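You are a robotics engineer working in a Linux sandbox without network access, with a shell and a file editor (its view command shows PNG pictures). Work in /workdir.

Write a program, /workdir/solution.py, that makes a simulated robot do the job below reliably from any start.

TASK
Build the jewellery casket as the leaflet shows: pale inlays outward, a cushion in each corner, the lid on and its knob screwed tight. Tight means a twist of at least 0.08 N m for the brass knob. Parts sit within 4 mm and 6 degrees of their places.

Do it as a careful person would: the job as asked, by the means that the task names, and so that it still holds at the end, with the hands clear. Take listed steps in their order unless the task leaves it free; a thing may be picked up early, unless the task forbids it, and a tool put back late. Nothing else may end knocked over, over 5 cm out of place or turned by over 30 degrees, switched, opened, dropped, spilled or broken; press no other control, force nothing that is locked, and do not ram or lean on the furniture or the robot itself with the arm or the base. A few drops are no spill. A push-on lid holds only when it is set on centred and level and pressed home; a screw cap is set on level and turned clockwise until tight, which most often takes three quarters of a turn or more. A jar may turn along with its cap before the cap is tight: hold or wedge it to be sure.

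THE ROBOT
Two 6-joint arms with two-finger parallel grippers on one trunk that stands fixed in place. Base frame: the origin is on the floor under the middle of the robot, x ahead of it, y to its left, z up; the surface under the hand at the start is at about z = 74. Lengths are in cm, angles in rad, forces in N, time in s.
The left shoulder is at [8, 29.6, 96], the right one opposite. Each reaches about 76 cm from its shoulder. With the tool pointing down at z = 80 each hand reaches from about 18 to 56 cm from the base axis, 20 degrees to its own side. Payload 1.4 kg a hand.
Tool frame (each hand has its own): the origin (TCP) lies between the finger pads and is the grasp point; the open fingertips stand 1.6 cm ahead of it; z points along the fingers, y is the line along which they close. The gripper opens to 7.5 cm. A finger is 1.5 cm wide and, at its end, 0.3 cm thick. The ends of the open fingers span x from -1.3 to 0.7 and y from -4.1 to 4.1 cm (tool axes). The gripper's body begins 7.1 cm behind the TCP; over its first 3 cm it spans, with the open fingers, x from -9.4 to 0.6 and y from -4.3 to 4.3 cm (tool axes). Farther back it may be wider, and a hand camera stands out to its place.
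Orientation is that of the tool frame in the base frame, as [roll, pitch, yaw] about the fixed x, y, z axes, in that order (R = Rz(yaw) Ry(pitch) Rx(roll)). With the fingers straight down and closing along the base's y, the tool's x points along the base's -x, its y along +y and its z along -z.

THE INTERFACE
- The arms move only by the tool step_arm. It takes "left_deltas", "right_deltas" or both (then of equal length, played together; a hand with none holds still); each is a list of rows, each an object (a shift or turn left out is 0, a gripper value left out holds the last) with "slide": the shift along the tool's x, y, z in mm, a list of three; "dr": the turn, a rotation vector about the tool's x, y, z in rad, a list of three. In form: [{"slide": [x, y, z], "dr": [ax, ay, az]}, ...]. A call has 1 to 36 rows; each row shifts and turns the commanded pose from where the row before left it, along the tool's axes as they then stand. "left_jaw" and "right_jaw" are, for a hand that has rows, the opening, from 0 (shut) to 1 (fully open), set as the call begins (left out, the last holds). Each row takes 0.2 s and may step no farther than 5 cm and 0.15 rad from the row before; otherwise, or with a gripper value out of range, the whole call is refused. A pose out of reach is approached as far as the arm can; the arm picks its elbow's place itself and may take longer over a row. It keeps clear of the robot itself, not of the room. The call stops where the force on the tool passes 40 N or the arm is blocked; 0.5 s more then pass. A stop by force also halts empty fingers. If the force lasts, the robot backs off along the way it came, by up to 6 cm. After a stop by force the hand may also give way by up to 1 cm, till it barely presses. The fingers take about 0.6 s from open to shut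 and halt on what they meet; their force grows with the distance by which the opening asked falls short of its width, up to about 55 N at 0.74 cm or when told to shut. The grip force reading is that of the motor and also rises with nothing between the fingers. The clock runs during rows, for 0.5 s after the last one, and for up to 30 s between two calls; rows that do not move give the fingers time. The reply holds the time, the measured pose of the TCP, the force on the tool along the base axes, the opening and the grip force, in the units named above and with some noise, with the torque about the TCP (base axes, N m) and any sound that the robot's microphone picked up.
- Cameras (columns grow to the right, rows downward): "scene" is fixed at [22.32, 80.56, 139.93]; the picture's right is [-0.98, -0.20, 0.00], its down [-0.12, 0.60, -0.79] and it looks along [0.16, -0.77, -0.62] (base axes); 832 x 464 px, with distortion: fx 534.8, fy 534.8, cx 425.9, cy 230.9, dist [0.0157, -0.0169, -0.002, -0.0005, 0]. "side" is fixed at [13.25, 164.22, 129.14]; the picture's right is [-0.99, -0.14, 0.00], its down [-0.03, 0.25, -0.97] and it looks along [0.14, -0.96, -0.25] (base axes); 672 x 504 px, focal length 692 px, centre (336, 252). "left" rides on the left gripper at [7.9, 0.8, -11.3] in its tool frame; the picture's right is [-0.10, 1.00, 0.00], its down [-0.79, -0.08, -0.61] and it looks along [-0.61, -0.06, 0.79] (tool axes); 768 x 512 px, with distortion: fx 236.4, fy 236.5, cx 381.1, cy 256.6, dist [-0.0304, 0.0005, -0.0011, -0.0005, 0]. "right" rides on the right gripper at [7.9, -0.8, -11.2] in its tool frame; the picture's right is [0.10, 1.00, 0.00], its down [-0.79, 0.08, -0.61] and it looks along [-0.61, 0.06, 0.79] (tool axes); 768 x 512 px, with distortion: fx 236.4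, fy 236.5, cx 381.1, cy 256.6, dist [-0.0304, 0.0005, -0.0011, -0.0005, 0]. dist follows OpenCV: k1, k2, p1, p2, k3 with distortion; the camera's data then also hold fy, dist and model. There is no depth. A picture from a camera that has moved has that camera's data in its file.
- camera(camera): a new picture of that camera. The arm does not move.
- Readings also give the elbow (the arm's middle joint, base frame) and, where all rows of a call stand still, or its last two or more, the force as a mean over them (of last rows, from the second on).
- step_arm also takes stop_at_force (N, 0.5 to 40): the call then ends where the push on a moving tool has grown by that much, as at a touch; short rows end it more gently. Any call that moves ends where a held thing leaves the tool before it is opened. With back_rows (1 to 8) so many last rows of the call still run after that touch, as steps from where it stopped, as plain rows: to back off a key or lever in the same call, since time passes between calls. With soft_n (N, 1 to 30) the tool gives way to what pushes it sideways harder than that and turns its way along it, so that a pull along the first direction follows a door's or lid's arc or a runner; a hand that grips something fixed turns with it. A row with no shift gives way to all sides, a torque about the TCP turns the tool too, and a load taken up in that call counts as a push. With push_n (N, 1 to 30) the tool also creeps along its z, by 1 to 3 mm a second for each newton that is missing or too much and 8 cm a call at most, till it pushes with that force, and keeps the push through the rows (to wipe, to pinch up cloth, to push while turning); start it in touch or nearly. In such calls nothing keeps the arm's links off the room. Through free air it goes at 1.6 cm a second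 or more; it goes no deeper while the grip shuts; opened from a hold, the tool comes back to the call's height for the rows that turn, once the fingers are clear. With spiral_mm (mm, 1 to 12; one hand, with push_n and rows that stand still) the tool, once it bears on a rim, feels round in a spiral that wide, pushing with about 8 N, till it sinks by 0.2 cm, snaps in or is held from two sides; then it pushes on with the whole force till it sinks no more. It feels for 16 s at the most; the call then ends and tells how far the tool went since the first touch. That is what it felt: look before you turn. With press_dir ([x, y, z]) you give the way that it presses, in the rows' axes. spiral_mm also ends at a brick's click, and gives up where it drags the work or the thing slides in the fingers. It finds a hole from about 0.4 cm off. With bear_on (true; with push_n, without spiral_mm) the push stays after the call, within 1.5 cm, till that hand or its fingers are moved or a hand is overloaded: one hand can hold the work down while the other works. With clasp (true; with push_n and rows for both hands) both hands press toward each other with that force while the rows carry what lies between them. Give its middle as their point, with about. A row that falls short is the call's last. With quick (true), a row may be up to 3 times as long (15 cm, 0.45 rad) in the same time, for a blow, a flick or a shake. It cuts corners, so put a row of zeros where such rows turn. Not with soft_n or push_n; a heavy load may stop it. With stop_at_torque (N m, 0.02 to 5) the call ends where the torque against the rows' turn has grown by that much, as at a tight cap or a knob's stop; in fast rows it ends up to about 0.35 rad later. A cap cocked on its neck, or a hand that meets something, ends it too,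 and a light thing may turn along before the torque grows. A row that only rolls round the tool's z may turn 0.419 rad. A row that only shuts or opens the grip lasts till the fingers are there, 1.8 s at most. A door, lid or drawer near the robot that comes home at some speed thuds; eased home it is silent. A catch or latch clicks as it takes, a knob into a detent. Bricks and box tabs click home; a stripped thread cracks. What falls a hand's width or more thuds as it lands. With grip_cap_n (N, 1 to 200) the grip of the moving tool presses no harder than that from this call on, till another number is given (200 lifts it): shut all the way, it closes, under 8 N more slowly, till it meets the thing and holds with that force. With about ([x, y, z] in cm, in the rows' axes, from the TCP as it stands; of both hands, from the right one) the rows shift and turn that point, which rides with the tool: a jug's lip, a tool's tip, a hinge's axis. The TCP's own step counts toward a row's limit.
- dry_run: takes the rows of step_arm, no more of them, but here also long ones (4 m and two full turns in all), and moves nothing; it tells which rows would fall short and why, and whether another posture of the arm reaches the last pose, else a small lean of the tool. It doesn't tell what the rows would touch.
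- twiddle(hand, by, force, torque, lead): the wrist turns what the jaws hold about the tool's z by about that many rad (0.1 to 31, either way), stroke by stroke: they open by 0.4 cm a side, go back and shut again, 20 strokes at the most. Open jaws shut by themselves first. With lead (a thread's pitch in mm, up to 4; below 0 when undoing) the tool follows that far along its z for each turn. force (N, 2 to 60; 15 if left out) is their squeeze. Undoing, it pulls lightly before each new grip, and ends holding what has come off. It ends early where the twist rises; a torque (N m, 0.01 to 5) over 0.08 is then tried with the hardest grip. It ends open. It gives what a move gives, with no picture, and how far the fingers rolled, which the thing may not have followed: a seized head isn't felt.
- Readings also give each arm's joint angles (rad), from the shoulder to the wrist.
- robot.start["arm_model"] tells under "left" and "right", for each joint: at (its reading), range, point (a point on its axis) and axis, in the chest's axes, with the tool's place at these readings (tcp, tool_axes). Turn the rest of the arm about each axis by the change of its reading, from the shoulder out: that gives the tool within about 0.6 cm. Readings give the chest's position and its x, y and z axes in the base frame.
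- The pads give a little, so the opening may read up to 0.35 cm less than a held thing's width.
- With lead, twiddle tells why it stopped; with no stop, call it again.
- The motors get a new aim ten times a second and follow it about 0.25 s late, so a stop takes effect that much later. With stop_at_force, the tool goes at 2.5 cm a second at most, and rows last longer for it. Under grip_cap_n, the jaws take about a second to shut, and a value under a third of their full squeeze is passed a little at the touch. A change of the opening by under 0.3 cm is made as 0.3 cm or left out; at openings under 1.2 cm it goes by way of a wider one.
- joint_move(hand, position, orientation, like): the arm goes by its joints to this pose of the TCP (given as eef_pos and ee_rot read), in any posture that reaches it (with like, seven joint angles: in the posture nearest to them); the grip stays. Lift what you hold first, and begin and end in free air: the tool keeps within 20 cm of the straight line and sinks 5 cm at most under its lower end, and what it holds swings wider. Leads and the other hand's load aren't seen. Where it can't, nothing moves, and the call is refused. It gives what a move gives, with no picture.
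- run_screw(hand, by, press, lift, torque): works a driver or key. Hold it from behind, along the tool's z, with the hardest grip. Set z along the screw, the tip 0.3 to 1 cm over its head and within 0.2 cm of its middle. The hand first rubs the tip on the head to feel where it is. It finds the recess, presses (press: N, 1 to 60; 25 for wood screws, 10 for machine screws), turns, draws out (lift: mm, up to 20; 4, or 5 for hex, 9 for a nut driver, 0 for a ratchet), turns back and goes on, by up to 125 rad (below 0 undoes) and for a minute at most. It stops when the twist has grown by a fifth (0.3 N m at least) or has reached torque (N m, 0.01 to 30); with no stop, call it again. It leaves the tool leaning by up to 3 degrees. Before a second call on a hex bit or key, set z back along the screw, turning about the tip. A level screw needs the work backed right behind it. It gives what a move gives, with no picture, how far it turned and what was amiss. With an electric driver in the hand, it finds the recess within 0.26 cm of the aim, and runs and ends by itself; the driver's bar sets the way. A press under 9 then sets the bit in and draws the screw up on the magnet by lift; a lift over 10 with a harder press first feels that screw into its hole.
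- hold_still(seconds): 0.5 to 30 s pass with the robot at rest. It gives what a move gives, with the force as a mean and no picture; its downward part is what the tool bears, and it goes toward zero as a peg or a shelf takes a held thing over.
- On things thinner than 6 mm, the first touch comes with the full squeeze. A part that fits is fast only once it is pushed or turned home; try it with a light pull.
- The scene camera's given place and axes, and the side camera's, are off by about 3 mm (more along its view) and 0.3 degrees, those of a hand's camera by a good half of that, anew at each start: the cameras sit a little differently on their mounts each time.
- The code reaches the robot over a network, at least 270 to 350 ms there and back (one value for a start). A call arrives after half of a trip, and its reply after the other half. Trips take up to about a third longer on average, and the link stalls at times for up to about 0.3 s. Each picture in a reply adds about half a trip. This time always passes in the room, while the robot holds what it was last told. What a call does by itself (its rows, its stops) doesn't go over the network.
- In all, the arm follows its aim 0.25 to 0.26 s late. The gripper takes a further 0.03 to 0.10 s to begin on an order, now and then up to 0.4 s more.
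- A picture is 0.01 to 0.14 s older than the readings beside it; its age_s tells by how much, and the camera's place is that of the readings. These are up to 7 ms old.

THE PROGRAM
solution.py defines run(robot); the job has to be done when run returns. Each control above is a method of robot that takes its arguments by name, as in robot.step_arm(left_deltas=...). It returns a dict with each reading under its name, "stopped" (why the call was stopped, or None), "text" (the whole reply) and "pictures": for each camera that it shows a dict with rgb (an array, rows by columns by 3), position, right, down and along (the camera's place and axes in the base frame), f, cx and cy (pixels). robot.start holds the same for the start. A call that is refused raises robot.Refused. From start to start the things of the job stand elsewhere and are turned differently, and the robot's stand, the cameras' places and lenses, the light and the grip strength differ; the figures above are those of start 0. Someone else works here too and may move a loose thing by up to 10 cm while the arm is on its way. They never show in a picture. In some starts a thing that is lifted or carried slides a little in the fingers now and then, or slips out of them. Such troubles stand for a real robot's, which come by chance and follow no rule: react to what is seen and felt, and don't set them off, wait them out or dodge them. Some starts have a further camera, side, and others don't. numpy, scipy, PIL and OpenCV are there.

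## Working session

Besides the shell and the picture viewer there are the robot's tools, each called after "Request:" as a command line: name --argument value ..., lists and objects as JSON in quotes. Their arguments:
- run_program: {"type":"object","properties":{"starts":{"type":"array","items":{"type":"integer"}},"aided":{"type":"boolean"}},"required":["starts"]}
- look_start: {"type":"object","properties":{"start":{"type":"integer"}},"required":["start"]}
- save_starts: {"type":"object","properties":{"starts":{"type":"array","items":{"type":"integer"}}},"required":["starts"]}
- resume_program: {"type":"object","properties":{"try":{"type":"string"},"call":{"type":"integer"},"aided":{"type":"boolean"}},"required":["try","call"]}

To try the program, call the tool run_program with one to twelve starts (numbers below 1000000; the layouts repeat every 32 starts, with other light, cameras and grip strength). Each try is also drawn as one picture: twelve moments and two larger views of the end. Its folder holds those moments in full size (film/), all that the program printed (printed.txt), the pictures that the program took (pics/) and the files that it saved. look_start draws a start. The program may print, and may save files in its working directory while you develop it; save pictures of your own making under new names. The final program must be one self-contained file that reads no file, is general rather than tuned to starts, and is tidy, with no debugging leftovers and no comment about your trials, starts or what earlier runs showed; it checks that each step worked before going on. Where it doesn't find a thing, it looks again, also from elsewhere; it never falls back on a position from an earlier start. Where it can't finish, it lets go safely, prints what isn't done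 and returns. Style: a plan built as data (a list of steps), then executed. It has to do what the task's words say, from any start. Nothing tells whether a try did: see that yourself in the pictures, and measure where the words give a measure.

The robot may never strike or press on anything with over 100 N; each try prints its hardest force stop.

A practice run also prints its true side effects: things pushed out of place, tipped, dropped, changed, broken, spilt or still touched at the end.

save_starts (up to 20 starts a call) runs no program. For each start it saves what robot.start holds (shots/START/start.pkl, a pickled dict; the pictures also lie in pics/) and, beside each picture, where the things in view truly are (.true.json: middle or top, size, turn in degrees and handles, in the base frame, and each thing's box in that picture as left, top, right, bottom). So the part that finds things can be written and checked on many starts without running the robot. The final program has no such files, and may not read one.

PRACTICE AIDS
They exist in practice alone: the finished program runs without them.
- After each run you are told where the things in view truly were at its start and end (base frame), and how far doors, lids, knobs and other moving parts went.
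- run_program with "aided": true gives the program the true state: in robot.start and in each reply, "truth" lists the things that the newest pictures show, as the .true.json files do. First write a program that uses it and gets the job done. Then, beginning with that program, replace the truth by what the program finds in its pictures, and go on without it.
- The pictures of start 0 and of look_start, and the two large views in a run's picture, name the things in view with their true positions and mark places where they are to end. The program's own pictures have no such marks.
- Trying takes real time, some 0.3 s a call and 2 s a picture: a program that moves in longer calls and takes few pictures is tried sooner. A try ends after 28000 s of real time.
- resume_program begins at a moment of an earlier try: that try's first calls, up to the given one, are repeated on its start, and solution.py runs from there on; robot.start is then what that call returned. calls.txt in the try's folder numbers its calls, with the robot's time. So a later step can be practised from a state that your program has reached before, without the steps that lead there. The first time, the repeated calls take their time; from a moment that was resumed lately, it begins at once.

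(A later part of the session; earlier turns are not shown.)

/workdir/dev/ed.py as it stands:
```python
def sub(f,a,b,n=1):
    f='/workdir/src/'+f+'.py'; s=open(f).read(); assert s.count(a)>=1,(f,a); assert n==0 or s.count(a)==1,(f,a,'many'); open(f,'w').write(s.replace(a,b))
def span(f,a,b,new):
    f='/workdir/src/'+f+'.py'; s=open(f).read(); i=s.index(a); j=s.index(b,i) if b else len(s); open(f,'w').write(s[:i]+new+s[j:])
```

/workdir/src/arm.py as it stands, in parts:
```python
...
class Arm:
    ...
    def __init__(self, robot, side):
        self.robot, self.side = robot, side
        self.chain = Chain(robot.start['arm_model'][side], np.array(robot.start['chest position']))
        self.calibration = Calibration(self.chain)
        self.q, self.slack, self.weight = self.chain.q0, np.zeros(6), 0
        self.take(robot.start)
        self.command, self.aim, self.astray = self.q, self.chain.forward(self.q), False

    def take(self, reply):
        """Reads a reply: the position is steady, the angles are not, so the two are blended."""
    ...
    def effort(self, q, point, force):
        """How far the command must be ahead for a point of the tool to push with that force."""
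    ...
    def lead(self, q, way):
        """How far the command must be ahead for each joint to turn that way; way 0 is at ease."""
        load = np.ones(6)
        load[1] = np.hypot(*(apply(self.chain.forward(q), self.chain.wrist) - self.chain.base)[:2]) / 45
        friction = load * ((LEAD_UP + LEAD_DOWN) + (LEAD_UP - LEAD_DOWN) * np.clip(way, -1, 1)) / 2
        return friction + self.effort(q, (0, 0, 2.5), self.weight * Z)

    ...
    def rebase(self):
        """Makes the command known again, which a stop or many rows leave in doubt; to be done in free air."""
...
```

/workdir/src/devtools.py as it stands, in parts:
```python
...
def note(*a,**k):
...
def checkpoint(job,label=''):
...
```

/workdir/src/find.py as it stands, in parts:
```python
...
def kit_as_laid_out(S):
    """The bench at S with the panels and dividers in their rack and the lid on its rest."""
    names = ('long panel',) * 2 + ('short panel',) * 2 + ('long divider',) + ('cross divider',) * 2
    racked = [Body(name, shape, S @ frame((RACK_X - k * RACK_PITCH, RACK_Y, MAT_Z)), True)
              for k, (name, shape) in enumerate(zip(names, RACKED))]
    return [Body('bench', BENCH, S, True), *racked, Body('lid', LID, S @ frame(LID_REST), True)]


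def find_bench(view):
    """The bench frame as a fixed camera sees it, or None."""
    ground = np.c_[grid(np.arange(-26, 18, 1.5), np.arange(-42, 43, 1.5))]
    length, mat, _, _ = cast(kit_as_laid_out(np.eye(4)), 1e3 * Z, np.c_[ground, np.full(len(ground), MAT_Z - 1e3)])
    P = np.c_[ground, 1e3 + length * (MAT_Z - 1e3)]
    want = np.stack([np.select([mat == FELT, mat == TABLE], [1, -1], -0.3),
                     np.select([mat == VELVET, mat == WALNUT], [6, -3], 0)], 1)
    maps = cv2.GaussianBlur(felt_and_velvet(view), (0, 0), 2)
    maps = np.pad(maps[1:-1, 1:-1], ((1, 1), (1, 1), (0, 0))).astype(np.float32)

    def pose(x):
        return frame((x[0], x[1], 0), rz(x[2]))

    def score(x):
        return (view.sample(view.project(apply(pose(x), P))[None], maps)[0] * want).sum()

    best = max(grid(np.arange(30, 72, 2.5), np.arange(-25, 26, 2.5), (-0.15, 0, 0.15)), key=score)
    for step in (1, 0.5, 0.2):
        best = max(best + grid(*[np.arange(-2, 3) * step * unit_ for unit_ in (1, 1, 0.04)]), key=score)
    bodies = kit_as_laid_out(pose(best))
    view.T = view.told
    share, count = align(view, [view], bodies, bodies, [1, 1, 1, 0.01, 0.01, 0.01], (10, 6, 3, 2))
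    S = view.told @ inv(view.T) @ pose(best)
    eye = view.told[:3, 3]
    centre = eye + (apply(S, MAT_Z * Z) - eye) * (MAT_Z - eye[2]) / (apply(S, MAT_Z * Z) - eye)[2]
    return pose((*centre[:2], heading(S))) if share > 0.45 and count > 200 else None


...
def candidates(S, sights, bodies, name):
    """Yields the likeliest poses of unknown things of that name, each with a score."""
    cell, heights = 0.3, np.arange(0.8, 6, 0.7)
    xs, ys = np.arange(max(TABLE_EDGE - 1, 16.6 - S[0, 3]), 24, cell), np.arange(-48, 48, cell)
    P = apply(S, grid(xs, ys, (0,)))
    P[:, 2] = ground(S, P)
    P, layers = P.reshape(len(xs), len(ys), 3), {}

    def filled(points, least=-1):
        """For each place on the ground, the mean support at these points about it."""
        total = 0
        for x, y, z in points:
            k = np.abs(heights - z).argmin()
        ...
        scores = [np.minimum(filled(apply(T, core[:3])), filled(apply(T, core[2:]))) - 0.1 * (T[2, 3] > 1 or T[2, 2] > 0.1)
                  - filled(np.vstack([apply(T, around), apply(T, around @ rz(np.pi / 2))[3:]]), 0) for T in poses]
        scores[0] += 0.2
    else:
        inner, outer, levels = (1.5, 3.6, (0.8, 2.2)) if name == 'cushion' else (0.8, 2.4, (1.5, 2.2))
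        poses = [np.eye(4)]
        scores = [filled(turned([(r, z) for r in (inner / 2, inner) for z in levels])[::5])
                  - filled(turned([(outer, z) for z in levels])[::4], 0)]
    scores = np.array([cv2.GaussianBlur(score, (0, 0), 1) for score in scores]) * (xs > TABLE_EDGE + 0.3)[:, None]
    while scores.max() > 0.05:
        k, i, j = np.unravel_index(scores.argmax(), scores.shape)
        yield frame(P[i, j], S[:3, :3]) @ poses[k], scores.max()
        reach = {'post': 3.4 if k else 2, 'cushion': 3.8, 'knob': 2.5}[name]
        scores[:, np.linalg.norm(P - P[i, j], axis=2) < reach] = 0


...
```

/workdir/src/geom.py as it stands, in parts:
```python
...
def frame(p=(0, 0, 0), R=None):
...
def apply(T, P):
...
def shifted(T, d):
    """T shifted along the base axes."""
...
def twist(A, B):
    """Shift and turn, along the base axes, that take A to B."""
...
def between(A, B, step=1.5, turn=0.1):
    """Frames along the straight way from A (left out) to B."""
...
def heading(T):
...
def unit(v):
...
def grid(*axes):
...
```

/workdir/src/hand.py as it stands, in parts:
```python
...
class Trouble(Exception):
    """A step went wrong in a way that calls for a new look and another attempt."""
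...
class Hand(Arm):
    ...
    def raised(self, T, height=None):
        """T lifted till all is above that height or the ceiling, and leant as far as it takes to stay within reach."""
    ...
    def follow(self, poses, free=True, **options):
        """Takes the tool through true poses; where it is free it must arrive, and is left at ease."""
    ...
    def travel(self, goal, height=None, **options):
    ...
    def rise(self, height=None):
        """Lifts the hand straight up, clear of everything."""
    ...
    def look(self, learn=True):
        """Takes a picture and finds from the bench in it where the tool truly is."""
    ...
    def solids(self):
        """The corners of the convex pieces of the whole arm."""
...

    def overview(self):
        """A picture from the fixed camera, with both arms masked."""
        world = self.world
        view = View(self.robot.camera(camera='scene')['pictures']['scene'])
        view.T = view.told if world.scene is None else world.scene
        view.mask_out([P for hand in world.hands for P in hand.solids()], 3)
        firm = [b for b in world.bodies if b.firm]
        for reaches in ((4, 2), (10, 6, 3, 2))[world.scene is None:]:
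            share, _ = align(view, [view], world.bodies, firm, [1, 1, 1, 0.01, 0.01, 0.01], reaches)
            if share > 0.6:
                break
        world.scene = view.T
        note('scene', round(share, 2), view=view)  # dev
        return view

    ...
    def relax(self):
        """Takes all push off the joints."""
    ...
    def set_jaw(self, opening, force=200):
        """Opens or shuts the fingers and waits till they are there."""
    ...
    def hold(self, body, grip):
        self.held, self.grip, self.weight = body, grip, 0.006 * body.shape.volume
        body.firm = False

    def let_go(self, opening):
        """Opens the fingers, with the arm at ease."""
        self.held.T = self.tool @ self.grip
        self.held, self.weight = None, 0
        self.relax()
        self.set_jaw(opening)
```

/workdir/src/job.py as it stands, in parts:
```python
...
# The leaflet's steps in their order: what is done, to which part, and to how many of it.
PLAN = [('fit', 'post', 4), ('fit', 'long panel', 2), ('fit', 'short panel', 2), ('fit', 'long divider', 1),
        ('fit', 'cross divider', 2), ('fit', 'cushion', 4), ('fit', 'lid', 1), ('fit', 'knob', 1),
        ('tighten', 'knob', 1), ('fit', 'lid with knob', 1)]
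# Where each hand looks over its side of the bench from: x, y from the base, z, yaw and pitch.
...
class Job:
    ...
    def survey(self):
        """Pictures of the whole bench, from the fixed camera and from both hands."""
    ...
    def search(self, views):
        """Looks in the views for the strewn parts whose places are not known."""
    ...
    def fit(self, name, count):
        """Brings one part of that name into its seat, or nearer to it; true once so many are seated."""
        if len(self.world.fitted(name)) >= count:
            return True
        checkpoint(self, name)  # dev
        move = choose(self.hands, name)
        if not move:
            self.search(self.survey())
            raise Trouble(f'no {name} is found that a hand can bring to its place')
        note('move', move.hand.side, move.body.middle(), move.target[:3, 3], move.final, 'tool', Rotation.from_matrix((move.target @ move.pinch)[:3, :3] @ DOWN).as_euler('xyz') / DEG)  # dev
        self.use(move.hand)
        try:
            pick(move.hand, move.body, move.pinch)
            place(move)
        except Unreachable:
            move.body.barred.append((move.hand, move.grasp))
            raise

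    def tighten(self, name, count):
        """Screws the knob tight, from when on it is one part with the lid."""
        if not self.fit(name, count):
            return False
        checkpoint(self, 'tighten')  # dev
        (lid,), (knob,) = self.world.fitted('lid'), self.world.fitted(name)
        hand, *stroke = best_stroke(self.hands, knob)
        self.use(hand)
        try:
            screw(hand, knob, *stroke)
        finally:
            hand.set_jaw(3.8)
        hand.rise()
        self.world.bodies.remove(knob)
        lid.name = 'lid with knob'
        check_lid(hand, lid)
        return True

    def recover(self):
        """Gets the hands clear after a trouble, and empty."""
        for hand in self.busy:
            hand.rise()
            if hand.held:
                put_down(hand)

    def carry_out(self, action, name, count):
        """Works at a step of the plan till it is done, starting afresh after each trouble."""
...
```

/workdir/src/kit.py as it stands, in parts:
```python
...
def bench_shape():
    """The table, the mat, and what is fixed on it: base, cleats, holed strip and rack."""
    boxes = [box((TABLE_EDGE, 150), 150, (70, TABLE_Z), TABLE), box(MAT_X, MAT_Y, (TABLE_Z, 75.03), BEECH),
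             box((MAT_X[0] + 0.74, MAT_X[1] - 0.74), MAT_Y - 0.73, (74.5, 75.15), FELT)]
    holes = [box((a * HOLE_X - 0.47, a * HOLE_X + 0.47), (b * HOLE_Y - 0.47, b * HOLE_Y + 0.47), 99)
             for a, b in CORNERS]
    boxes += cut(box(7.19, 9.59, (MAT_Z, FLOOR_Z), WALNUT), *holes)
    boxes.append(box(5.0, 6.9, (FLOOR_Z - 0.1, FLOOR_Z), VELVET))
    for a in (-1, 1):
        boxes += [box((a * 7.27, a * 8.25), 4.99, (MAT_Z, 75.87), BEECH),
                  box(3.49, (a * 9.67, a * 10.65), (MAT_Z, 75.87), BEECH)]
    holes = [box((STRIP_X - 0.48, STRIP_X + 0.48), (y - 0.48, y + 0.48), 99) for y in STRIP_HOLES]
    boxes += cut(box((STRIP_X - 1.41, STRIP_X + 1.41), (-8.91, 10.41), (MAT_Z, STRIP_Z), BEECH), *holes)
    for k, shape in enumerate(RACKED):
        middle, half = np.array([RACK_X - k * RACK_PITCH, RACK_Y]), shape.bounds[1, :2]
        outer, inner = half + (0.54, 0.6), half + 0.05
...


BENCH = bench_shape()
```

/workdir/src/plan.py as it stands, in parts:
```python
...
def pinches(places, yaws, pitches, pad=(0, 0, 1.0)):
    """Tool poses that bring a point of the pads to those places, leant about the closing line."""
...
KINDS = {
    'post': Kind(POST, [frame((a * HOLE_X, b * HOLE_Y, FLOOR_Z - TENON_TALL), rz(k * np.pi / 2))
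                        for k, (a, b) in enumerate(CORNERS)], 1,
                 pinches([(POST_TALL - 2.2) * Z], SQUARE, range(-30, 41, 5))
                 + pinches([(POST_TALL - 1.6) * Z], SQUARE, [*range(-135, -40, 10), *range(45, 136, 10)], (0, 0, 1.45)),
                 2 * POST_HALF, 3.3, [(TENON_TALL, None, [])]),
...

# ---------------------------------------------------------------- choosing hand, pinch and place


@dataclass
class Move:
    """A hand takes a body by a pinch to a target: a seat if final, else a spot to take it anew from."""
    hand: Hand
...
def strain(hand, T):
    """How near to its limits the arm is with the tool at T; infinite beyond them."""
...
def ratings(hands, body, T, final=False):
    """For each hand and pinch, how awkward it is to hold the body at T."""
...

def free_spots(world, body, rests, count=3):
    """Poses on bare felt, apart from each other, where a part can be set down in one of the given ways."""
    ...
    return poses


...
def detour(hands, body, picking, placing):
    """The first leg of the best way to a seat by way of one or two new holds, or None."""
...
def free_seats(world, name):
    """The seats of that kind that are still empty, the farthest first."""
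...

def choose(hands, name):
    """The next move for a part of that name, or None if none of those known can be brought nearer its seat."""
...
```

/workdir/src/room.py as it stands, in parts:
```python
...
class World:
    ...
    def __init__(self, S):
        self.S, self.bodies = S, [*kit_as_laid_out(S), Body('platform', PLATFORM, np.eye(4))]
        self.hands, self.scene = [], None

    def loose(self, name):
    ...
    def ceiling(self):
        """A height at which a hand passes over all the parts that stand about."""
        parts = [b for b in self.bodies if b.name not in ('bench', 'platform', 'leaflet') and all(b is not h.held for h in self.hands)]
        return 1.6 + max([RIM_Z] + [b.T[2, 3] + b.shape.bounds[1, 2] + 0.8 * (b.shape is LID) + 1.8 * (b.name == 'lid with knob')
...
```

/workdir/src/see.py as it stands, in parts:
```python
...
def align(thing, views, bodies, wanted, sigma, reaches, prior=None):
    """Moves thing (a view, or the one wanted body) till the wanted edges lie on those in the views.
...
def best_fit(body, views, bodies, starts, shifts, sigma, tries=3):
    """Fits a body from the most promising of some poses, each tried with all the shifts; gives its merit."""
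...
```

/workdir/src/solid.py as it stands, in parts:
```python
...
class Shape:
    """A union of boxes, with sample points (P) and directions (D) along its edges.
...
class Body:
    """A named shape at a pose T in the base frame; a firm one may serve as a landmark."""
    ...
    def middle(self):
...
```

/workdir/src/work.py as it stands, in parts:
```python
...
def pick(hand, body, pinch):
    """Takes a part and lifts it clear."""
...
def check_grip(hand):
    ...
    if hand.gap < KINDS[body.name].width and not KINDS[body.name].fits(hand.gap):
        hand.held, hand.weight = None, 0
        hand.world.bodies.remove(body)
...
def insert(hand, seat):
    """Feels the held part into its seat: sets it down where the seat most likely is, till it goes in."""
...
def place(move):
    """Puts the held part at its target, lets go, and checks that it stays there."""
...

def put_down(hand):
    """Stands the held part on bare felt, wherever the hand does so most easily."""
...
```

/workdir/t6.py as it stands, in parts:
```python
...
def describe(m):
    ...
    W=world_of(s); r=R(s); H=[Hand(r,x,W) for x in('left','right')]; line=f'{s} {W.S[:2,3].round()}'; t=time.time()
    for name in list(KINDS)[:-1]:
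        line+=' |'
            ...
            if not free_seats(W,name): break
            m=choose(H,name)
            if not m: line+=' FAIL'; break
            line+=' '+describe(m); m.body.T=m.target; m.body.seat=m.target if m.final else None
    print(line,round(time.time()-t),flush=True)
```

```bash
cd /workdir/dev && cp -r ../src ../v/src_bak_1050
cat > /tmp/e5.py <<'EOF'
from ed import *
sub('kit','''    """The table, the mat, and what is fixed on it: base, cleats, holed strip and rack."""
    boxes = [box((TABLE_EDGE, 150), 150, (70, TABLE_Z), TABLE), box(MAT_X, MAT_Y, (TABLE_Z, 75.03), BEECH),
''','''    """The mat, and what is fixed on it: base, cleats, holed strip and rack."""
    boxes = [box(MAT_X, MAT_Y, (TABLE_Z, 75.03), BEECH),
''')
sub('kit','''BENCH = bench_shape()''','''BENCH = bench_shape()
# The table, in the frame in which the bench is first found.
TABLE_TOP = Shape([box((TABLE_EDGE, 150), 150, (70, TABLE_Z), TABLE)])''')
sub('find',"return [Body('bench', BENCH, S, True), *racked,","return [Body('table', TABLE_TOP, S), Body('bench', BENCH, S, True), *racked,")
sub('find',"align(view, [view], bodies, bodies, [1, 1, 1","align(view, [view], bodies, bodies[1:], [1, 1, 1")
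sub('find','''    xs, ys = np.arange(max(TABLE_EDGE - 1, 16.6 - S[0, 3]), 24, cell), np.arange(-48, 48, cell)
''','''    table = next(b.T for b in bodies if b.name == 'table')
    area = grid((TABLE_EDGE - 1, 24), (-48, 48), (0,))
    lo, hi = np.sort(np.vstack([area, apply(inv(S) @ table, area)]), 0)[[0, -1]]
    xs, ys = np.arange(max(lo[0], 16.6 - S[0, 3]), hi[0], cell), np.arange(lo[1], hi[1], cell)
''')
sub('find','''    scores = np.array([cv2.GaussianBlur(score, (0, 0), 1) for score in scores]) * (xs > TABLE_EDGE + 0.3)[:, None]
''','''    borne = (apply(inv(table), P)[..., 0] > TABLE_EDGE + 0.3) | (P[..., 2] > TABLE_Z)
    scores = np.array([cv2.GaussianBlur(score, (0, 0), 1) for score in scores]) * borne
''')
sub('room','''        self.hands, self.scene = [], None
''','''        self.table, self.bench = self.bodies[:2]
        self.hands, self.scene = [], None

    def parts(self):
        return [b for b in self.bodies if b.name not in ('table', 'bench', 'platform', 'leaflet')]

    def rides(self, body):
        """Whether a part stands safely on the mat."""
        x, y, _ = apply(inv(self.S), body.middle())
        return apply(body.T, body.shape.P)[:, 2].min() > MAT_Z - 0.5 and MAT_X[0] + 0.9 < x < MAT_X[1] and abs(y) < MAT_Y - 0.3

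    def move_bench(self, S):
        """Takes note that the mat has come to lie at S, with all that rides on it."""
        for body in filter(self.rides, self.parts()):
            body.T, body.barred = S @ inv(self.S) @ body.T, []
            body.seat = None if body.seat is None else S @ inv(self.S) @ body.seat
        self.S = self.bench.T = S
''')
sub('room',"parts = [b for b in self.bodies if b.name not in ('bench', 'platform', 'leaflet') and all(b is not h.held for h in self.hands)]","parts = [b for b in self.parts() if all(b is not hand.held for hand in self.hands)]")
sub('arm','self.q, self.slack, self.weight = self.chain.q0, np.zeros(6), 0','self.q, self.slack, self.load = self.chain.q0, np.zeros(6), np.zeros(3)')
sub('arm','self.effort(q, (0, 0, 2.5), self.weight * Z)','self.effort(q, (0, 0, 1.2), self.load)')
sub('hand','self.held, self.grip, self.weight = body, grip, 0.006 * body.shape.volume','self.held, self.grip, self.load = body, grip, 0.006 * body.shape.volume * Z')
sub('hand','self.held, self.weight = None, 0','self.held, self.load = None, np.zeros(3)')
sub('work','hand.held, hand.weight = None, 0','hand.held, hand.load = None, np.zeros(3)')
sub('hand','''    def overview(self):
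        """A picture from the fixed camera, with both arms masked."""
''','''    def overview(self, aligned=True):
        """A picture from the fixed camera, with both arms masked."""
''')
sub('hand','''for P in hand.solids()], 3)
''','''for P in hand.solids()], 3)
        if not aligned:
            note('scene', view=view)  # dev
            return view
''')
span('plan','def choose(',None,'''def choose(hands, bodies, farthest_first=True):
    """The next move for one of these parts of a kind, or None if none can be brought nearer its seat."""
    if not bodies:
        return None
    world, name = hands[0].world, bodies[0].name
    kind, seats = KINDS[name], free_seats(world, name)
    seats = seats if farthest_first else seats[::-1][:max(len(bodies), 2)]
    seats = [[T @ frame(R=rz(2 * np.pi * k / kind.turns)) for k in range(kind.turns)] for T in seats]
    picking = np.array([picking_costs(hands, body) for body in bodies])
    placing = np.array([[ratings(hands, bodies[0], T, True) for T in turned_ways] for turned_ways in seats])
    totals = placing[:, None] + picking[None, :, None]
    best = totals.min((2, 3, 4))
    stuck = np.isinf(picking).all((1, 2))
    for s, b in zip(*linear_sum_assignment(np.minimum(best, 25) + 25 * stuck)):
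        note('choose', name, s, b, best)  # dev
        if best[s, b] < 25:
            k, i, j = np.unravel_index(totals[s, b].argmin(), totals[s, b].shape)
            return Move(hands[i], bodies[b], j, seats[s][k], True)
        move = None if stuck[b] else detour(hands, bodies[b], picking[b], placing[s])
        if move:
            return move
    return None


def shelve(hands, body):
    """A move that stands the part on bare felt, or None."""
    return detour(hands, body, picking_costs(hands, body), [0])


def working_shift(world):
    """How far the mat has still to be drawn for all on it to be in easy reach."""
    x, y, _ = world.S[:3, 3]
    nearer = x - WORK_PLACE[0]
    return np.array([-nearer, np.clip(WORK_PLACE[1] - y, 0.4 * nearer, 1.2 * nearer), 0]) * (nearer > 2.5)


def in_the_way(world):
    """The loose parts that the mat would shove or drag off the table as it is drawn nearer."""
    def swept(body):
        P = apply(inv(world.S) @ body.T, body.shape.P)
        return P[:, 0].min() < MAT_X[0] + 6 or P[:, 1].max() > MAT_Y - 1

    return [b for b in world.parts() if not world.rides(b) and swept(b)]


def best_haul(hands, shift):
    """The hand, and its pose on the holed strip, that slides the mat by that much most easily and most squarely."""
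    world, options = hands[0].world, []
    cloud = world.cloud(apply(world.S, STRIP_X * X), [world.bench], 30)
    for pinch in pinches([(STRIP_X, y, STRIP_Z - 0.35) for y in np.arange(-7.5, 9.1, 1.5)], (-90, 90), (-20, -10, 0, 10, 20)):
        T = world.S @ pinch
        room, above = world.room(T, 2.8, 4.4, cloud)
        askew = np.cross(T[:3, 3] - apply(world.S, MAT_MIDDLE), unit(shift))[2]
        if room > 0.25 and above > 0.1:
            options += [(sum(strain(hand, shifted(T, d)) for d in (0 * Z, 3 * Z, shift, shift + 3 * Z)) / 2
                         + (askew / 4) ** 2 + (0.6 / room) ** 2 + 12 * (1 + T[2, 2]), hand, T) for hand in hands]
    cost, hand, T = min(options, key=lambda option: option[0], default=(np.inf, None, None))
    note('haul', cost, hand and hand.side, hand and apply(inv(world.S), T[:3, 3]), hand and T[:3, 0], shift)  # dev
    if np.isinf(cost):
        raise Trouble('no hand can get hold of the mat')
    return hand, T
''')
sub('plan','''def free_spots(''','''def picking_costs(hands, body):
    costs = ratings(hands, body, body.T)
    for hand, j in body.barred:
        costs[hands.index(hand), j] = np.inf
    return costs


def free_spots(''')
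sub('plan','''# ---------------------------------------------------------------- choosing hand, pinch and place

''','''# ---------------------------------------------------------------- choosing hand, pinch and place

# Where the casket's base is best worked on, and the point of the bench frame that the mat's weight bears on.
WORK_PLACE, MAT_MIDDLE = (46, 4), (-3, 1, 0)

''')
sub('work','''def put_down(hand):''','''def haul(hand, T, shift):
    """Takes the mat by its holed strip at T and slides it, pulling as hard as that turns out to take."""
    world = hand.world
    hand.rebase()
    hand.travel(hand.raised(T), jaw=4.4)
    for goal in hand.raised(T, STRIP_Z + 0.6), T:
        hand.look()
        hand.go(goal, step=0.8)
    hand.set_jaw(0)
    start = hand.tool
    try:
        for _ in range(45):
            done = (hand.tool - start)[:3, 3] * (1, 1, 0)
            step = (shift - done) * min(1, 1.5 / np.linalg.norm(shift - done))
            if (shift - done) @ unit(shift) < 0.4 or not 2.3 < hand.gap < 3.5 or np.linalg.norm(hand.load) > 30:
                break
            hand.follow(between(shifted(start, done), shifted(start, done + step), 0.3), free=False)
            hand.load = hand.load + 1.3 * (done + step - (hand.tool - start)[:3, 3]) * (1, 1, 0)
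            note('hauled', twist(start, hand.tool) * MM, hand.load, hand.force, hand.gap)  # dev
    finally:
        world.move_bench(shifted(world.S, (hand.tool - start)[:3, 3] * (1, 1, 0)))
        hand.load = np.zeros(3)
        hand.relax()
        hand.set_jaw(4.4)
        hand.rise()


def track_bench(hand, pivot):
    """Looks with the fixed camera how the mat has turned about the point that it was slid by."""
    world, view = hand.world, hand.overview(aligned=False)
    guess, sigma = world.S, [0.5, 0.5, 0.001, 0.0001, 0.0001, 0.03]
    starts = [frame(pivot, rz(angle * DEG)) @ frame(-pivot) @ guess for angle in np.arange(-15, 15.1, 1.5)]
    best_fit(world.bench, [view], [world.table, world.bench], starts, grid(*[np.arange(-1.2, 1.3, 0.3)] * 2, (0,)), sigma)
    for _ in range(2):
        world.move_bench(frame(world.bench.T[:3, 3] * (1, 1, 0), rz(heading(world.bench.T))))
        share, count = align(world.bench, [view], world.bodies, [world.bench], sigma, (3, 2))
    world.move_bench(frame(world.bench.T[:3, 3] * (1, 1, 0), rz(heading(world.bench.T))))
    note('tracked', share, count, twist(guess, world.S) * MM, 'S', world.S[:2, 3], heading(world.S) / DEG)  # dev
    if share < 0.4:
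        raise Trouble('the mat is not seen where it should be')


def put_down(hand):''')
sub('job',"PLAN = [('fit', 'post', 4),","PLAN = [('clear', 'mat', 1), ('draw', 'mat', 1), ('fit', 'post', 4),")
sub('job',"('fit', 'lid with knob', 1)]","('fit', 'lid with knob', 1), ('push_back', 'mat', 1)]")
span('job','        checkpoint(self, name)','    def tighten(','''        checkpoint(self, name)  # dev
        self.make(choose(self.hands, self.world.loose(name)), name)

    def make(self, move, name):
        """Carries a move out; if there is none, the bench is searched anew."""
        if not move:
            self.search(self.survey())
            raise Trouble(f'no {name} is found that a hand can bring to its place')
        note('move', move.hand.side, move.body.middle(), move.target[:3, 3], move.final, 'tool', Rotation.from_matrix((move.target @ move.pinch)[:3, :3] @ DOWN).as_euler('xyz') / DEG)  # dev
        self.use(move.hand)
        try:
            pick(move.hand, move.body, move.pinch)
            place(move)
        except Unreachable:
            move.body.barred.append((move.hand, move.grasp))
            raise

    def clear(self, *_):
        """Takes one part out of the way that the mat will be drawn; true once that way is clear."""
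        bodies = in_the_way(self.world)
        if not bodies or not working_shift(self.world).any():
            return True
        posts = [b for b in bodies if b.name == 'post']
        checkpoint(self, (posts + bodies)[0].name)  # dev
        self.make(choose(self.hands, posts, False) or shelve(self.hands, (posts + bodies)[0]), bodies[0].name)

    def slide(self, shift):
        """Slides the mat, and forgets the places of things that lay against it."""
        world = self.world
        checkpoint(self, 'mat')  # dev
        hand, T = best_haul(self.hands, shift)
        self.use(hand)
        before, leaning = world.S, [b for b in world.parts() if not world.rides(b) and b.T[2, 2] < 0.99]
        try:
            haul(hand, T, shift)
        finally:
            self.use(None)
            track_bench(hand, (T + world.S - before)[:3, 3])
        world.bodies = [b for b in world.bodies if b not in leaning]
        if leaning:
            self.search(self.survey())

    def draw(self, *_):
        """Draws the mat within easy reach of both hands; true once it is there."""
        shift = working_shift(self.world)
        return not shift.any() or self.slide(shift)

    def push_back(self, *_):
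        """Pushes the mat back, all but a little way that keeps it off the leaflet; true once it is there."""
        way = apply(self.world.table.T, MAT_MIDDLE) - apply(self.world.S, MAT_MIDDLE)
        return np.linalg.norm(way) < 3 or self.slide(way - 1.5 * X)

''')
EOF
PYTHONPATH=. python /tmp/e5.py; cd ..; sed -i "s/m=choose(H,name)/m=choose(H,W.loose(name))/" t6.py
python - <<'EOF'
s=open('/workdir/t6.py').read()
s=s.replace("    for name in list(KINDS)[:-1]:","""    sh=working_shift(W)
    if sh.any():
        for _ in range(8):
            B=in_the_way(W); P=[b for b in B if b.name=='post']
            if not B: break
            m=choose(H,P,False) or shelve(H,(P+B)[0])
            if not m: line+=' FAILclear'; break
            line+=' '+m.body.name[0]+describe(m); m.body.T=m.target; m.body.seat=m.target if m.final else None
        try: h,T=best_haul(H,sh); line+=f' haul {h.side[0]} y{T[1,3]-W.S[1,3]:.0f} c{NOTES[-1][1][1]:.0f}'
        except Trouble: line+=' FAILhaul'
        W.move_bench(shifted(W.S,sh)); line+=f' {W.S[:2,3].round()}'
        for b in W.loose('cushion'):
            if b.T[2,2]<.99: b.T=frame((*b.T[:2,3],74),rz(heading(b.T)))
    for name in list(KINDS)[:-1]:""")
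s=s.replace("    print(line,","""    if sh.any():
        try: h,T=best_haul(H,-sh-1.5*X); line+=f' back {h.side[0]} y{T[1,3]-W.S[1,3]:.0f} c{NOTES[-1][1][1]:.0f}'
        except Trouble: line+=' FAILback'
    print(line,""")
open('/workdir/t6.py','w').write(s)
EOF
export OMP_NUM_THREADS=1; (timeout 570 python t6.py 1 2 3 4 5 8 10 11 12 13 14 15 > /tmp/a.txt 2>&1 & timeout 570 python t6.py 16 17 18 19 20 21 23 25 28 29 30 31 > /tmp/b.txt 2>&1; wait); cat /tmp/a.txt /tmp/b.txt | sed -E 's/([LR])([0-9]+)>\2( |$)/\1\2\3/g' | cut -c1-300
```

```text
1 [ 55. -10.] pR5 cR16>0* haul l y3 c5 [46.  1.] | L15 R15 L5 | L30 L10 | L30 L10 | L10 | L10 L10 | L20 R10 R20 R0 | R15 | L20 back l y9 c2 20
2 [50.  5.] cL20>20* cR24>0* cR8>20* haul l y6 c0 [46.  7.] | L20 L25 L15 L5 | L10 L0 | L20 L10 | L10 | L10 L10 | L0 R20 L0 R10 | R25 | L20 back l y9 c0 20
3 [50.  0.] pR5 pL5 cR25>0* cR15>0* haul l y9 c1 [46.  4.] | L10 R20 | L20 L0 | L20 L10 | L10 | L10 L10 | L20 R20 L0 R0 | R20 | L20 back l y9 c3 20
4 [60.  5.] pL20 cR0>0* haul l y2 c2 [46. 11.] | L5 L25 R10 | L10 L0 | L10 L0 | L0 | L10 L10 | L0 L10 L0 R20 | R30 | L20 back l y6 c0 17
5 [60. -5.] pR15 pL25 cR25>0* haul l y9 c0 [46.  4.] | L5 R15 | L20 L0 | L20 L10 | L10 | L10 L10 | L10 R20 R20 R10 | R20 | L20 back l y9 c0 18
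8 [50. -5.] pR10 pL5 cR0>0* cR24>10* haul l y6 c4 [46. -0.] | L25 R20 | L30 L10 | L30 L10 | L20 | L10 L10 | L20 R10 R20 R0 | R15 | L20 back l y9 c4 20
10 [ 60. -10.] pL30 cR16>0* cR15>10* haul r y3 c5 [46.  4.] | L10 R20 L10 | L20 L0 | L20 L10 | L10 | L10 L10 | L20 R20 L0 R10 | R20 | L20 back l y9 c2 19
11 [55.  0.] cR0>0* cR7>10* haul l y6 c0 [46.  4.] | L10 R20 L5 R5 | L20 L0 | L20 L10 | L10 | L10 L10 | L10 R20 R20 R0 | R20 | L20 back l y8 c0 19
12 [50. -5.] pR5 pL5 pR10 cR3>20* cR12>20* haul l y9 c2 [46. -0.] | L15 | L30 L10 | L30 L10 | L20 | L10 L10 | L20 R10 R20 R0 | R15 | L20 back l y9 c4 20
13 [ 55. -10.] pR5 pL25 cR21>10* cR0>0* haul l y9 c2 [46.  1.] | R45 R15 | L30 L10 | L30 L10 | L10 | L10 L10 | L10 R10 R20 R0 | R15 | L20 back l y9 c2 19
14 [50.  5.] pL15 pL0 cR30>10* cR32>0* haul l y6 c0 [46.  7.] | L10 L25 | L10 L0 | L20 L10 | L10 | L10 L10 | L10 R20 R30 R10 | R25 | L20 back l y9 c0 19
15 [50. -5.] pR0 cL29>0* cR9>20* cR0>0* haul l y4 c4 [46. -0.] | L15 R15 R25 | L30 L10 | L30 L10 | L20 | L10 L10 | L10 R10 R20 R0 | R15 | L20 back l y9 c4 20
16 [50.  0.] pR5 pL5 cR6>10* cR6>20* haul l y9 c1 [46.  4.] | L15 L30 | L20 L0 | L20 L10 | L10 | L10 L10 | L20 R20 R20 R0 | R20 | L20 back l y9 c3 20
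17 [50. -5.] pR10 pL5 pR15 cR0>0* cR10>10* haul l y9 c2 [46. -0.] | L5 | L30 L10 | L30 L10 | L20 | L10 L10 | L10 R10 R20 R0 | R15 | L20 back l y9 c4 21
18 [ 60. -10.] pR15 pR25 pR35 cR17>0* haul l y9 c1 [46.  4.] | L5 | L20 L0 | L20 L10 | L10 | L10 L10 | L0 R20 R20 R10 | R20 | L20 back l y9 c2 19
19 [ 55. -10.] pR0 cR6>10* cR0>0* haul r y9 c3 [46.  1.] | L15 R25 L0 | L30 L10 | L30 L10 | L10 | L10 L10 | L10 R10 R20 R0 | R15 | L20 back l y9 c2 19
20 [ 55. -10.] pR0 cR19>10* haul l y6 c3 [46.  1.] | L20 L5 FAIL | L30 L10 | L30 L10 | L10 | L10 L10 | L10 R10 R20 R0 | R15 | L20 back l y9 c2 19
21 [50.  0.] pR5 pL10 cR10>20* cR28>0* haul r y9 c2 [46.  4.] | L10 FAIL | L20 L0 | L20 L10 | L10 | L10 L10 | L20 R20 L10 R10 | R20 | L20 back l y9 c3 19
23 [55.  5.] pR15 pL15 haul l y6 c0 [46.  9.] | L5 R25 | L10 L0 | L20 L0 | L0 | L10 L10 | L10 R20 L0 R10 | R25 | L20 back l y8 c0 17
25 [60.  5.] pL15 cR16>0* cR12>10* haul l y6 c0 [46. 11.] | L30 R25 L5 | L10 L0 | L10 L0 | L0 | L10 L10 | L0 R30 L0 R20 | R30 | L20 back l y6 c0 18
28 [55.  5.] pR20 pL10 pL45 haul l y6 c0 [46.  9.] | R0>0* L5 | L10 L0 | L20 L0 | L0 | L10 L10 | L0 L10 L0 R10 | R25 | L20 back l y8 c0 22
29 [55.  5.] pR15 cR20>10* cR25>0* haul l y6 c0 [46.  9.] | L10 R25 L0 | L10 L0 | L20 L0 | L0 | L10 L10 | L0 L10 L0 R10 | R25 | L20 back l y8 c0 19
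30 [50.  5.] cR0>0* haul l y6 c0 [46.  7.] | L10 L25 L5 L5 | L10 L0 | L20 L10 | L10 | L10 L10 | L30 R20 L0 R10 | R25 | L20 back l y9 c0 19
31 [50.  0.] pL5 cR10>20* haul l y9 c1 [46.  4.] | L30 R20 R25 | L20 L0 | L20 L10 | L10 | L10 L10 | L20 R20 L20 R10 | R20 | L20 back l y9 c3 18
```

```bash
cd /workdir; cat > solution.py <<'EOF'
import sys,os; sys.path.insert(0,'/workdir/src'); from job import *
n=int(os.getcwd().split('start')[-1]) if 'start' in os.getcwd() else 0
PLAN[:]=PLAN[:3]+PLAN[-1:]*(n%32!=4)
EOF
python -c "import solution"
```

```text
(no output)
```

Request:
run_program --starts '[132,138,139,141,142,153]'

```text
start 132: the program ran to its end; ended at 766 s after 423 calls; force stops 0; side effects: none; picture: runs/030_start132/film.png
truly, at the start (base frame, cm): corner post middle [66.7, 18.1, 78.2], turned -38.0 degrees; corner post middle [37.6, 31.8, 77.1], turned -123.0 degrees; corner post middle [47.8, 10.4, 78.2], turned 32.0 degrees; corner post middle [51.7, -20.7, 78.2], turned -145.0 degrees; long side panel middle [68.4, 29.5, 77.6], turned -90.0 degrees; long side panel middle [64.1, 29.5, 77.6], turned -90.0 degrees; short end panel middle [59.8, 29.5, 77.6], turned -90.0 degrees; short end panel middle [55.5, 29.5, 77.6], turned -90.0 degrees; long divider middle [51.2, 29.5, 76.8], turned -90.0 degrees; cross divider middle [46.9, 29.5, 76.8], turned -90.0 degrees; cross divider middle [42.6, 29.5, 76.8], turned -90.0 degrees; red velvet cushion middle [43.0, -19.7, 76.5], turned -53.0 degrees; red velvet cushion middle [47.4, -26.6, 76.5], turned -180.0 degrees; red velvet cushion middle [51.3, -9.3, 76.5], turned 73.0 degrees; red velvet cushion middle [40.0, -29.2, 76.5], turned 106.0 degrees; casket lid middle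 [63.7, -20.0, 77.5], turned -90.0 degrees
truly, at the end (base frame, cm): corner post middle [49.6, 23.1, 76.0], turned -130.0 degrees; corner post middle [40.9, 17.5, 78.6], turned 89.0 degrees; corner post middle [52.0, 17.2, 78.6], turned -2.0 degrees; corner post middle [40.4, 1.5, 78.6], turned 178.0 degrees; long side panel middle [55.4, 33.5, 77.6], turned -92.0 degrees; long side panel middle [51.1, 33.7, 77.6], turned -92.0 degrees; short end panel middle [46.9, 33.8, 77.6], turned -92.0 degrees; short end panel middle [42.6, 34.0, 77.6], turned -92.0 degrees; long divider middle [38.1, 34.1, 76.8], turned -92.0 degrees; cross divider middle [33.9, 34.3, 76.8], turned -92.0 degrees; cross divider middle [29.6, 34.4, 76.8], turned -92.0 degrees; red velvet cushion middle [28.6, -14.8, 76.5], turned -55.0 degrees; red velvet cushion middle [32.8, -21.9, 76.5], turned 179.0 degrees; red velvet cushion middle [37.2, -4.7, 76.5], turned 71.0 degrees; red velvet cushion middle [30.1, -6.3, 76.5], turned 88.0 degrees; casket lid middle [49.3, -15.7, 77.5], turned -92.0 degrees
Stopped, since no post is found that a hand can bring to its place. Not done: fit post

start 138: the program ran to its end; ended at 981 s after 544 calls; force stops 0; side effects: none; picture: runs/030_start138/film.png
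truly, at the start (base frame, cm): corner post middle [41.5, 3.0, 78.2], turned -18.0 degrees; corner post middle [41.9, -1.4, 78.2], turned 109.0 degrees; corner post middle [46.0, 6.3, 78.2], turned 58.0 degrees; corner post middle [37.3, 8.9, 77.1], turned 18.0 degrees; long side panel middle [68.4, 14.5, 77.6], turned -90.0 degrees; long side panel middle [64.1, 14.5, 77.6], turned -90.0 degrees; short end panel middle [59.8, 14.5, 77.6], turned -90.0 degrees; short end panel middle [55.5, 14.5, 77.6], turned -90.0 degrees; long divider middle [51.2, 14.5, 76.8], turned -90.0 degrees; cross divider middle [46.9, 14.5, 76.8], turned -90.0 degrees; cross divider middle [42.6, 14.5, 76.8], turned -90.0 degrees; red velvet cushion middle [50.5, -36.5, 76.5], turned -30.0 degrees; red velvet cushion middle [51.6, -46.5, 76.5], turned -58.0 degrees; red velvet cushion middle [42.0, -49.1, 76.0], turned 36.0 degrees; red velvet cushion middle [38.2, -39.7, 76.1], turned -130.0 degrees; casket lid middle [63.7, -35.0, 77.5], turned -90.0 degrees
truly, at the end (base frame, cm): corner post middle [32.6, 15.5, 76.0], turned -104.0 degrees; corner post middle [40.4, -5.1, 78.6], turned 176.0 degrees; corner post middle [52.8, 10.0, 78.6], turned -5.0 degrees; corner post middle [41.7, 10.9, 78.6], turned 85.0 degrees; long side panel middle [57.1, 26.1, 77.6], turned -95.0 degrees; long side panel middle [52.8, 26.4, 77.6], turned -95.0 degrees; short end panel middle [48.5, 26.8, 77.6], turned -95.0 degrees; short end panel middle [44.2, 27.1, 77.6], turned -95.0 degrees; long divider middle [39.9, 27.5, 76.8], turned -95.0 degrees; cross divider middle [35.6, 27.9, 76.8], turned -95.0 degrees; cross divider middle [31.3, 28.2, 76.8], turned -95.0 degrees; red velvet cushion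 middle [35.1, -23.3, 76.5], turned -34.0 degrees; red velvet cushion middle [35.4, -33.4, 76.5], turned -62.0 degrees; red velvet cushion middle [28.8, -20.5, 76.5], turned 41.0 degrees; red velvet cushion middle [28.8, -27.8, 76.5], turned -140.0 degrees; casket lid middle [48.4, -22.9, 77.5], turned -95.0 degrees
Stopped, since no post is found that a hand can bring to its place. Not done: fit post, push_back mat

start 139: the program ran to its end; ended at 656 s after 346 calls; force stops 0; side effects: none; picture: runs/030_start139/film.png
truly, at the start (base frame, cm): corner post middle [55.7, 32.9, 78.2], turned 67.0 degrees; corner post middle [62.1, -12.4, 78.2], turned 172.0 degrees; corner post middle [45.1, -7.8, 78.2], turned -41.0 degrees; corner post middle [40.2, -32.8, 78.2], turned 73.0 degrees; long side panel middle [63.4, 24.5, 77.6], turned -90.0 degrees; long side panel middle [59.1, 24.5, 77.6], turned -90.0 degrees; short end panel middle [54.8, 24.5, 77.6], turned -90.0 degrees; short end panel middle [50.5, 24.5, 77.6], turned -90.0 degrees; long divider middle [46.2, 24.5, 76.8], turned -90.0 degrees; cross divider middle [41.9, 24.5, 76.8], turned -90.0 degrees; cross divider middle [37.6, 24.5, 76.8], turned -90.0 degrees; red velvet cushion middle [34.7, -5.0, 76.5], turned 88.0 degrees; red velvet cushion middle [47.8, -39.3, 75.9], turned -75.0 degrees; red velvet cushion middle [37.1, -27.1, 76.5], turned -69.0 degrees; red velvet cushion middle [41.1, -38.9, 76.0], turned -171.0 degrees; casket lid middle [58.7, -25.0, 77.5], turned -90.0 degrees
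truly, at the end (base frame, cm): corner post middle [49.8, 38.1, 76.0], turned -97.0 degrees; corner post middle [49.2, -8.3, 76.0], turned 95.0 degrees; corner post middle [40.4, -4.3, 78.6], turned -179.0 degrees; corner post middle [28.2, -28.2, 76.0], turned 74.0 degrees; long side panel middle [54.0, 28.4, 77.6], turned -89.0 degrees; long side panel middle [49.7, 28.3, 77.6], turned -89.0 degrees; short end panel middle [45.4, 28.3, 77.6], turned -89.0 degrees; short end panel middle [41.1, 28.2, 77.6], turned -89.0 degrees; long divider middle [36.7, 28.1, 76.8], turned -89.0 degrees; cross divider middle [32.4, 28.1, 76.8], turned -89.0 degrees; cross divider middle [28.2, 28.0, 76.8], turned -89.0 degrees; red velvet cushion middle [31.4, -11.1, 76.5], turned 91.0 degrees; red velvet cushion middle [47.8, -39.0, 75.4], turned -75.0 degrees; red velvet cushion middle [28.5, -23.6, 76.5], turned -68.0 degrees; red velvet cushion middle [37.1, -18.6, 76.5], turned -134.0 degrees; casket lid middle [50.1, -21.2, 77.5], turned -89.0 degrees
Stopped, since no post is found that a hand can bring to its place. Not done: fit post, push_back mat

start 141: the program ran to its end; ended at 557 s after 332 calls; force stops 0; side effects: none; picture: runs/030_start141/film.png
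truly, at the start (base frame, cm): corner post middle [32.5, -3.3, 77.1], turned 22.0 degrees; corner post middle [64.1, -23.1, 78.2], turned 38.0 degrees; corner post middle [31.8, -11.9, 77.1], turned 116.0 degrees; corner post middle [35.6, -14.8, 78.2], turned 95.0 degrees; long side panel middle [63.4, 14.5, 77.6], turned -90.0 degrees; long side panel middle [59.1, 14.5, 77.6], turned -90.0 degrees; short end panel middle [54.8, 14.5, 77.6], turned -90.0 degrees; short end panel middle [50.5, 14.5, 77.6], turned -90.0 degrees; long divider middle [46.2, 14.5, 76.8], turned -90.0 degrees; cross divider middle [41.9, 14.5, 76.8], turned -90.0 degrees; cross divider middle [37.6, 14.5, 76.8], turned -90.0 degrees; red velvet cushion middle [33.7, -23.7, 76.3], turned -96.0 degrees; red velvet cushion middle [34.7, -45.6, 76.5], turned -97.0 degrees; red velvet cushion middle [45.8, -43.6, 76.5], turned -118.0 degrees; red velvet cushion middle [37.4, -34.6, 76.5], turned 97.0 degrees; casket lid middle [58.7, -35.0, 77.5], turned -90.0 degrees
truly, at the end (base frame, cm): corner post middle [48.4, -1.8, 78.6], turned 89.0 degrees; corner post middle [59.6, -1.9, 78.6], turned 0.0 degrees; corner post middle [48.2, -17.8, 78.6], turned 179.0 degrees; corner post middle [59.4, -17.9, 78.6], turned -92.0 degrees; long side panel middle [62.7, 14.5, 77.6], turned -91.0 degrees; long side panel middle [58.4, 14.5, 77.6], turned -91.0 degrees; short end panel middle [54.1, 14.6, 77.6], turned -91.0 degrees; short end panel middle [49.8, 14.7, 77.6], turned -91.0 degrees; long divider middle [45.5, 14.7, 76.8], turned -91.0 degrees; cross divider middle [41.2, 14.8, 76.8], turned -91.0 degrees; cross divider middle [36.9, 14.9, 76.8], turned -91.0 degrees; red velvet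 cushion middle [44.6, -31.8, 76.5], turned -47.0 degrees; red velvet cushion middle [37.5, -23.2, 76.5], turned -91.0 degrees; red velvet cushion middle [44.3, -43.3, 76.5], turned -118.0 degrees; red velvet cushion middle [36.0, -34.2, 76.5], turned 96.0 degrees; casket lid middle [57.3, -34.9, 77.5], turned -91.0 degrees

start 142: the program ran to its end; ended at 947 s after 546 calls; force stops 0; side effects: none; picture: runs/030_start142/film.png
truly, at the start (base frame, cm): corner post middle [44.3, 20.6, 78.2], turned -76.0 degrees; corner post middle [47.8, 21.6, 78.2], turned -11.0 degrees; corner post middle [28.8, 25.3, 77.1], turned 175.0 degrees; corner post middle [30.4, 16.1, 78.2], turned 98.0 degrees; long side panel middle [58.4, 29.5, 77.6], turned -90.0 degrees; long side panel middle [54.1, 29.5, 77.6], turned -90.0 degrees; short end panel middle [49.8, 29.5, 77.6], turned -90.0 degrees; short end panel middle [45.5, 29.5, 77.6], turned -90.0 degrees; long divider middle [41.2, 29.5, 76.8], turned -90.0 degrees; cross divider middle [36.9, 29.5, 76.8], turned -90.0 degrees; cross divider middle [32.6, 29.5, 76.8], turned -90.0 degrees; red velvet cushion middle [32.2, -16.2, 76.5], turned -122.0 degrees; red velvet cushion middle [41.0, -29.0, 76.5], turned -170.0 degrees; red velvet cushion middle [28.7, -5.7, 76.3], turned -13.0 degrees; red velvet cushion middle [28.7, -25.5, 76.2], turned -1.0 degrees; casket lid middle [53.7, -20.0, 77.5], turned -90.0 degrees
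truly, at the end (base frame, cm): corner post middle [53.7, 13.4, 78.6], turned 1.0 degrees; corner post middle [54.0, -2.6, 78.6], turned -89.0 degrees; corner post middle [42.6, 13.2, 78.6], turned 91.0 degrees; corner post middle [42.8, -2.8, 78.6], turned -178.0 degrees; long side panel middle [56.3, 29.9, 77.6], turned -89.0 degrees; long side panel middle [52.0, 29.8, 77.6], turned -89.0 degrees; short end panel middle [47.7, 29.8, 77.6], turned -89.0 degrees; short end panel middle [43.4, 29.7, 77.6], turned -89.0 degrees; long divider middle [39.1, 29.6, 76.8], turned -89.0 degrees; cross divider middle [34.8, 29.5, 76.8], turned -89.0 degrees; cross divider middle [30.5, 29.4, 76.8], turned -89.0 degrees; red velvet cushion middle [30.9, -16.3, 76.5], turned -121.0 degrees; red velvet cushion middle [39.9, -28.9, 76.5], turned -169.0 degrees; red velvet cushion middle [34.8, 19.2, 76.5], turned -89.0 degrees; red velvet cushion middle [32.8, -26.1, 76.5], turned -44.0 degrees; casket lid middle [52.5, -19.7, 77.5], turned -89.0 degrees

start 153: the program ran to its end; ended at 832 s after 473 calls; force stops 0; side effects: none; picture: runs/030_start153/film.png
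truly, at the start (base frame, cm): corner post middle [44.7, 37.2, 78.2], turned -179.0 degrees; corner post middle [50.8, -14.7, 78.2], turned 39.0 degrees; corner post middle [68.6, -7.5, 78.2], turned 75.0 degrees; corner post middle [38.7, 14.6, 77.1], turned 19.0 degrees; long side panel middle [68.4, 29.5, 77.6], turned -90.0 degrees; long side panel middle [64.1, 29.5, 77.6], turned -90.0 degrees; short end panel middle [59.8, 29.5, 77.6], turned -90.0 degrees; short end panel middle [55.5, 29.5, 77.6], turned -90.0 degrees; long divider middle [51.2, 29.5, 76.8], turned -90.0 degrees; cross divider middle [46.9, 29.5, 76.8], turned -90.0 degrees; cross divider middle [42.6, 29.5, 76.8], turned -90.0 degrees; red velvet cushion middle [37.3, -8.5, 75.9], turned 102.0 degrees; red velvet cushion middle [52.1, -24.5, 76.5], turned -94.0 degrees; red velvet cushion middle [38.1, 2.9, 76.1], turned 108.0 degrees; red velvet cushion middle [50.9, -31.1, 76.5], turned -43.0 degrees; casket lid middle [63.7, -20.0, 77.5], turned -90.0 degrees
truly, at the end (base frame, cm): corner post middle [63.4, -3.1, 78.6], turned -91.0 degrees; corner post middle [52.2, -2.8, 78.6], turned 178.0 degrees; corner post middle [63.8, 12.9, 78.6], turned -1.0 degrees; corner post middle [52.6, 13.2, 78.6], turned 89.0 degrees; long side panel middle [67.1, 29.3, 77.6], turned -91.0 degrees; long side panel middle [62.8, 29.4, 77.6], turned -91.0 degrees; short end panel middle [58.5, 29.6, 77.6], turned -91.0 degrees; short end panel middle [54.2, 29.7, 77.6], turned -91.0 degrees; long divider middle [49.9, 29.8, 76.8], turned -91.0 degrees; cross divider middle [45.6, 29.9, 76.8], turned -91.0 degrees; cross divider middle [41.3, 30.0, 76.8], turned -91.0 degrees; red velvet cushion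 middle [41.6, -26.5, 76.5], turned 131.0 degrees; red velvet cushion middle [49.5, -24.2, 76.5], turned -95.0 degrees; red velvet cushion middle [42.5, -19.4, 76.5], turned 133.0 degrees; red velvet cushion middle [48.2, -30.8, 76.5], turned -45.0 degrees; casket lid middle [61.2, -20.0, 77.5], turned -91.0 degrees
```

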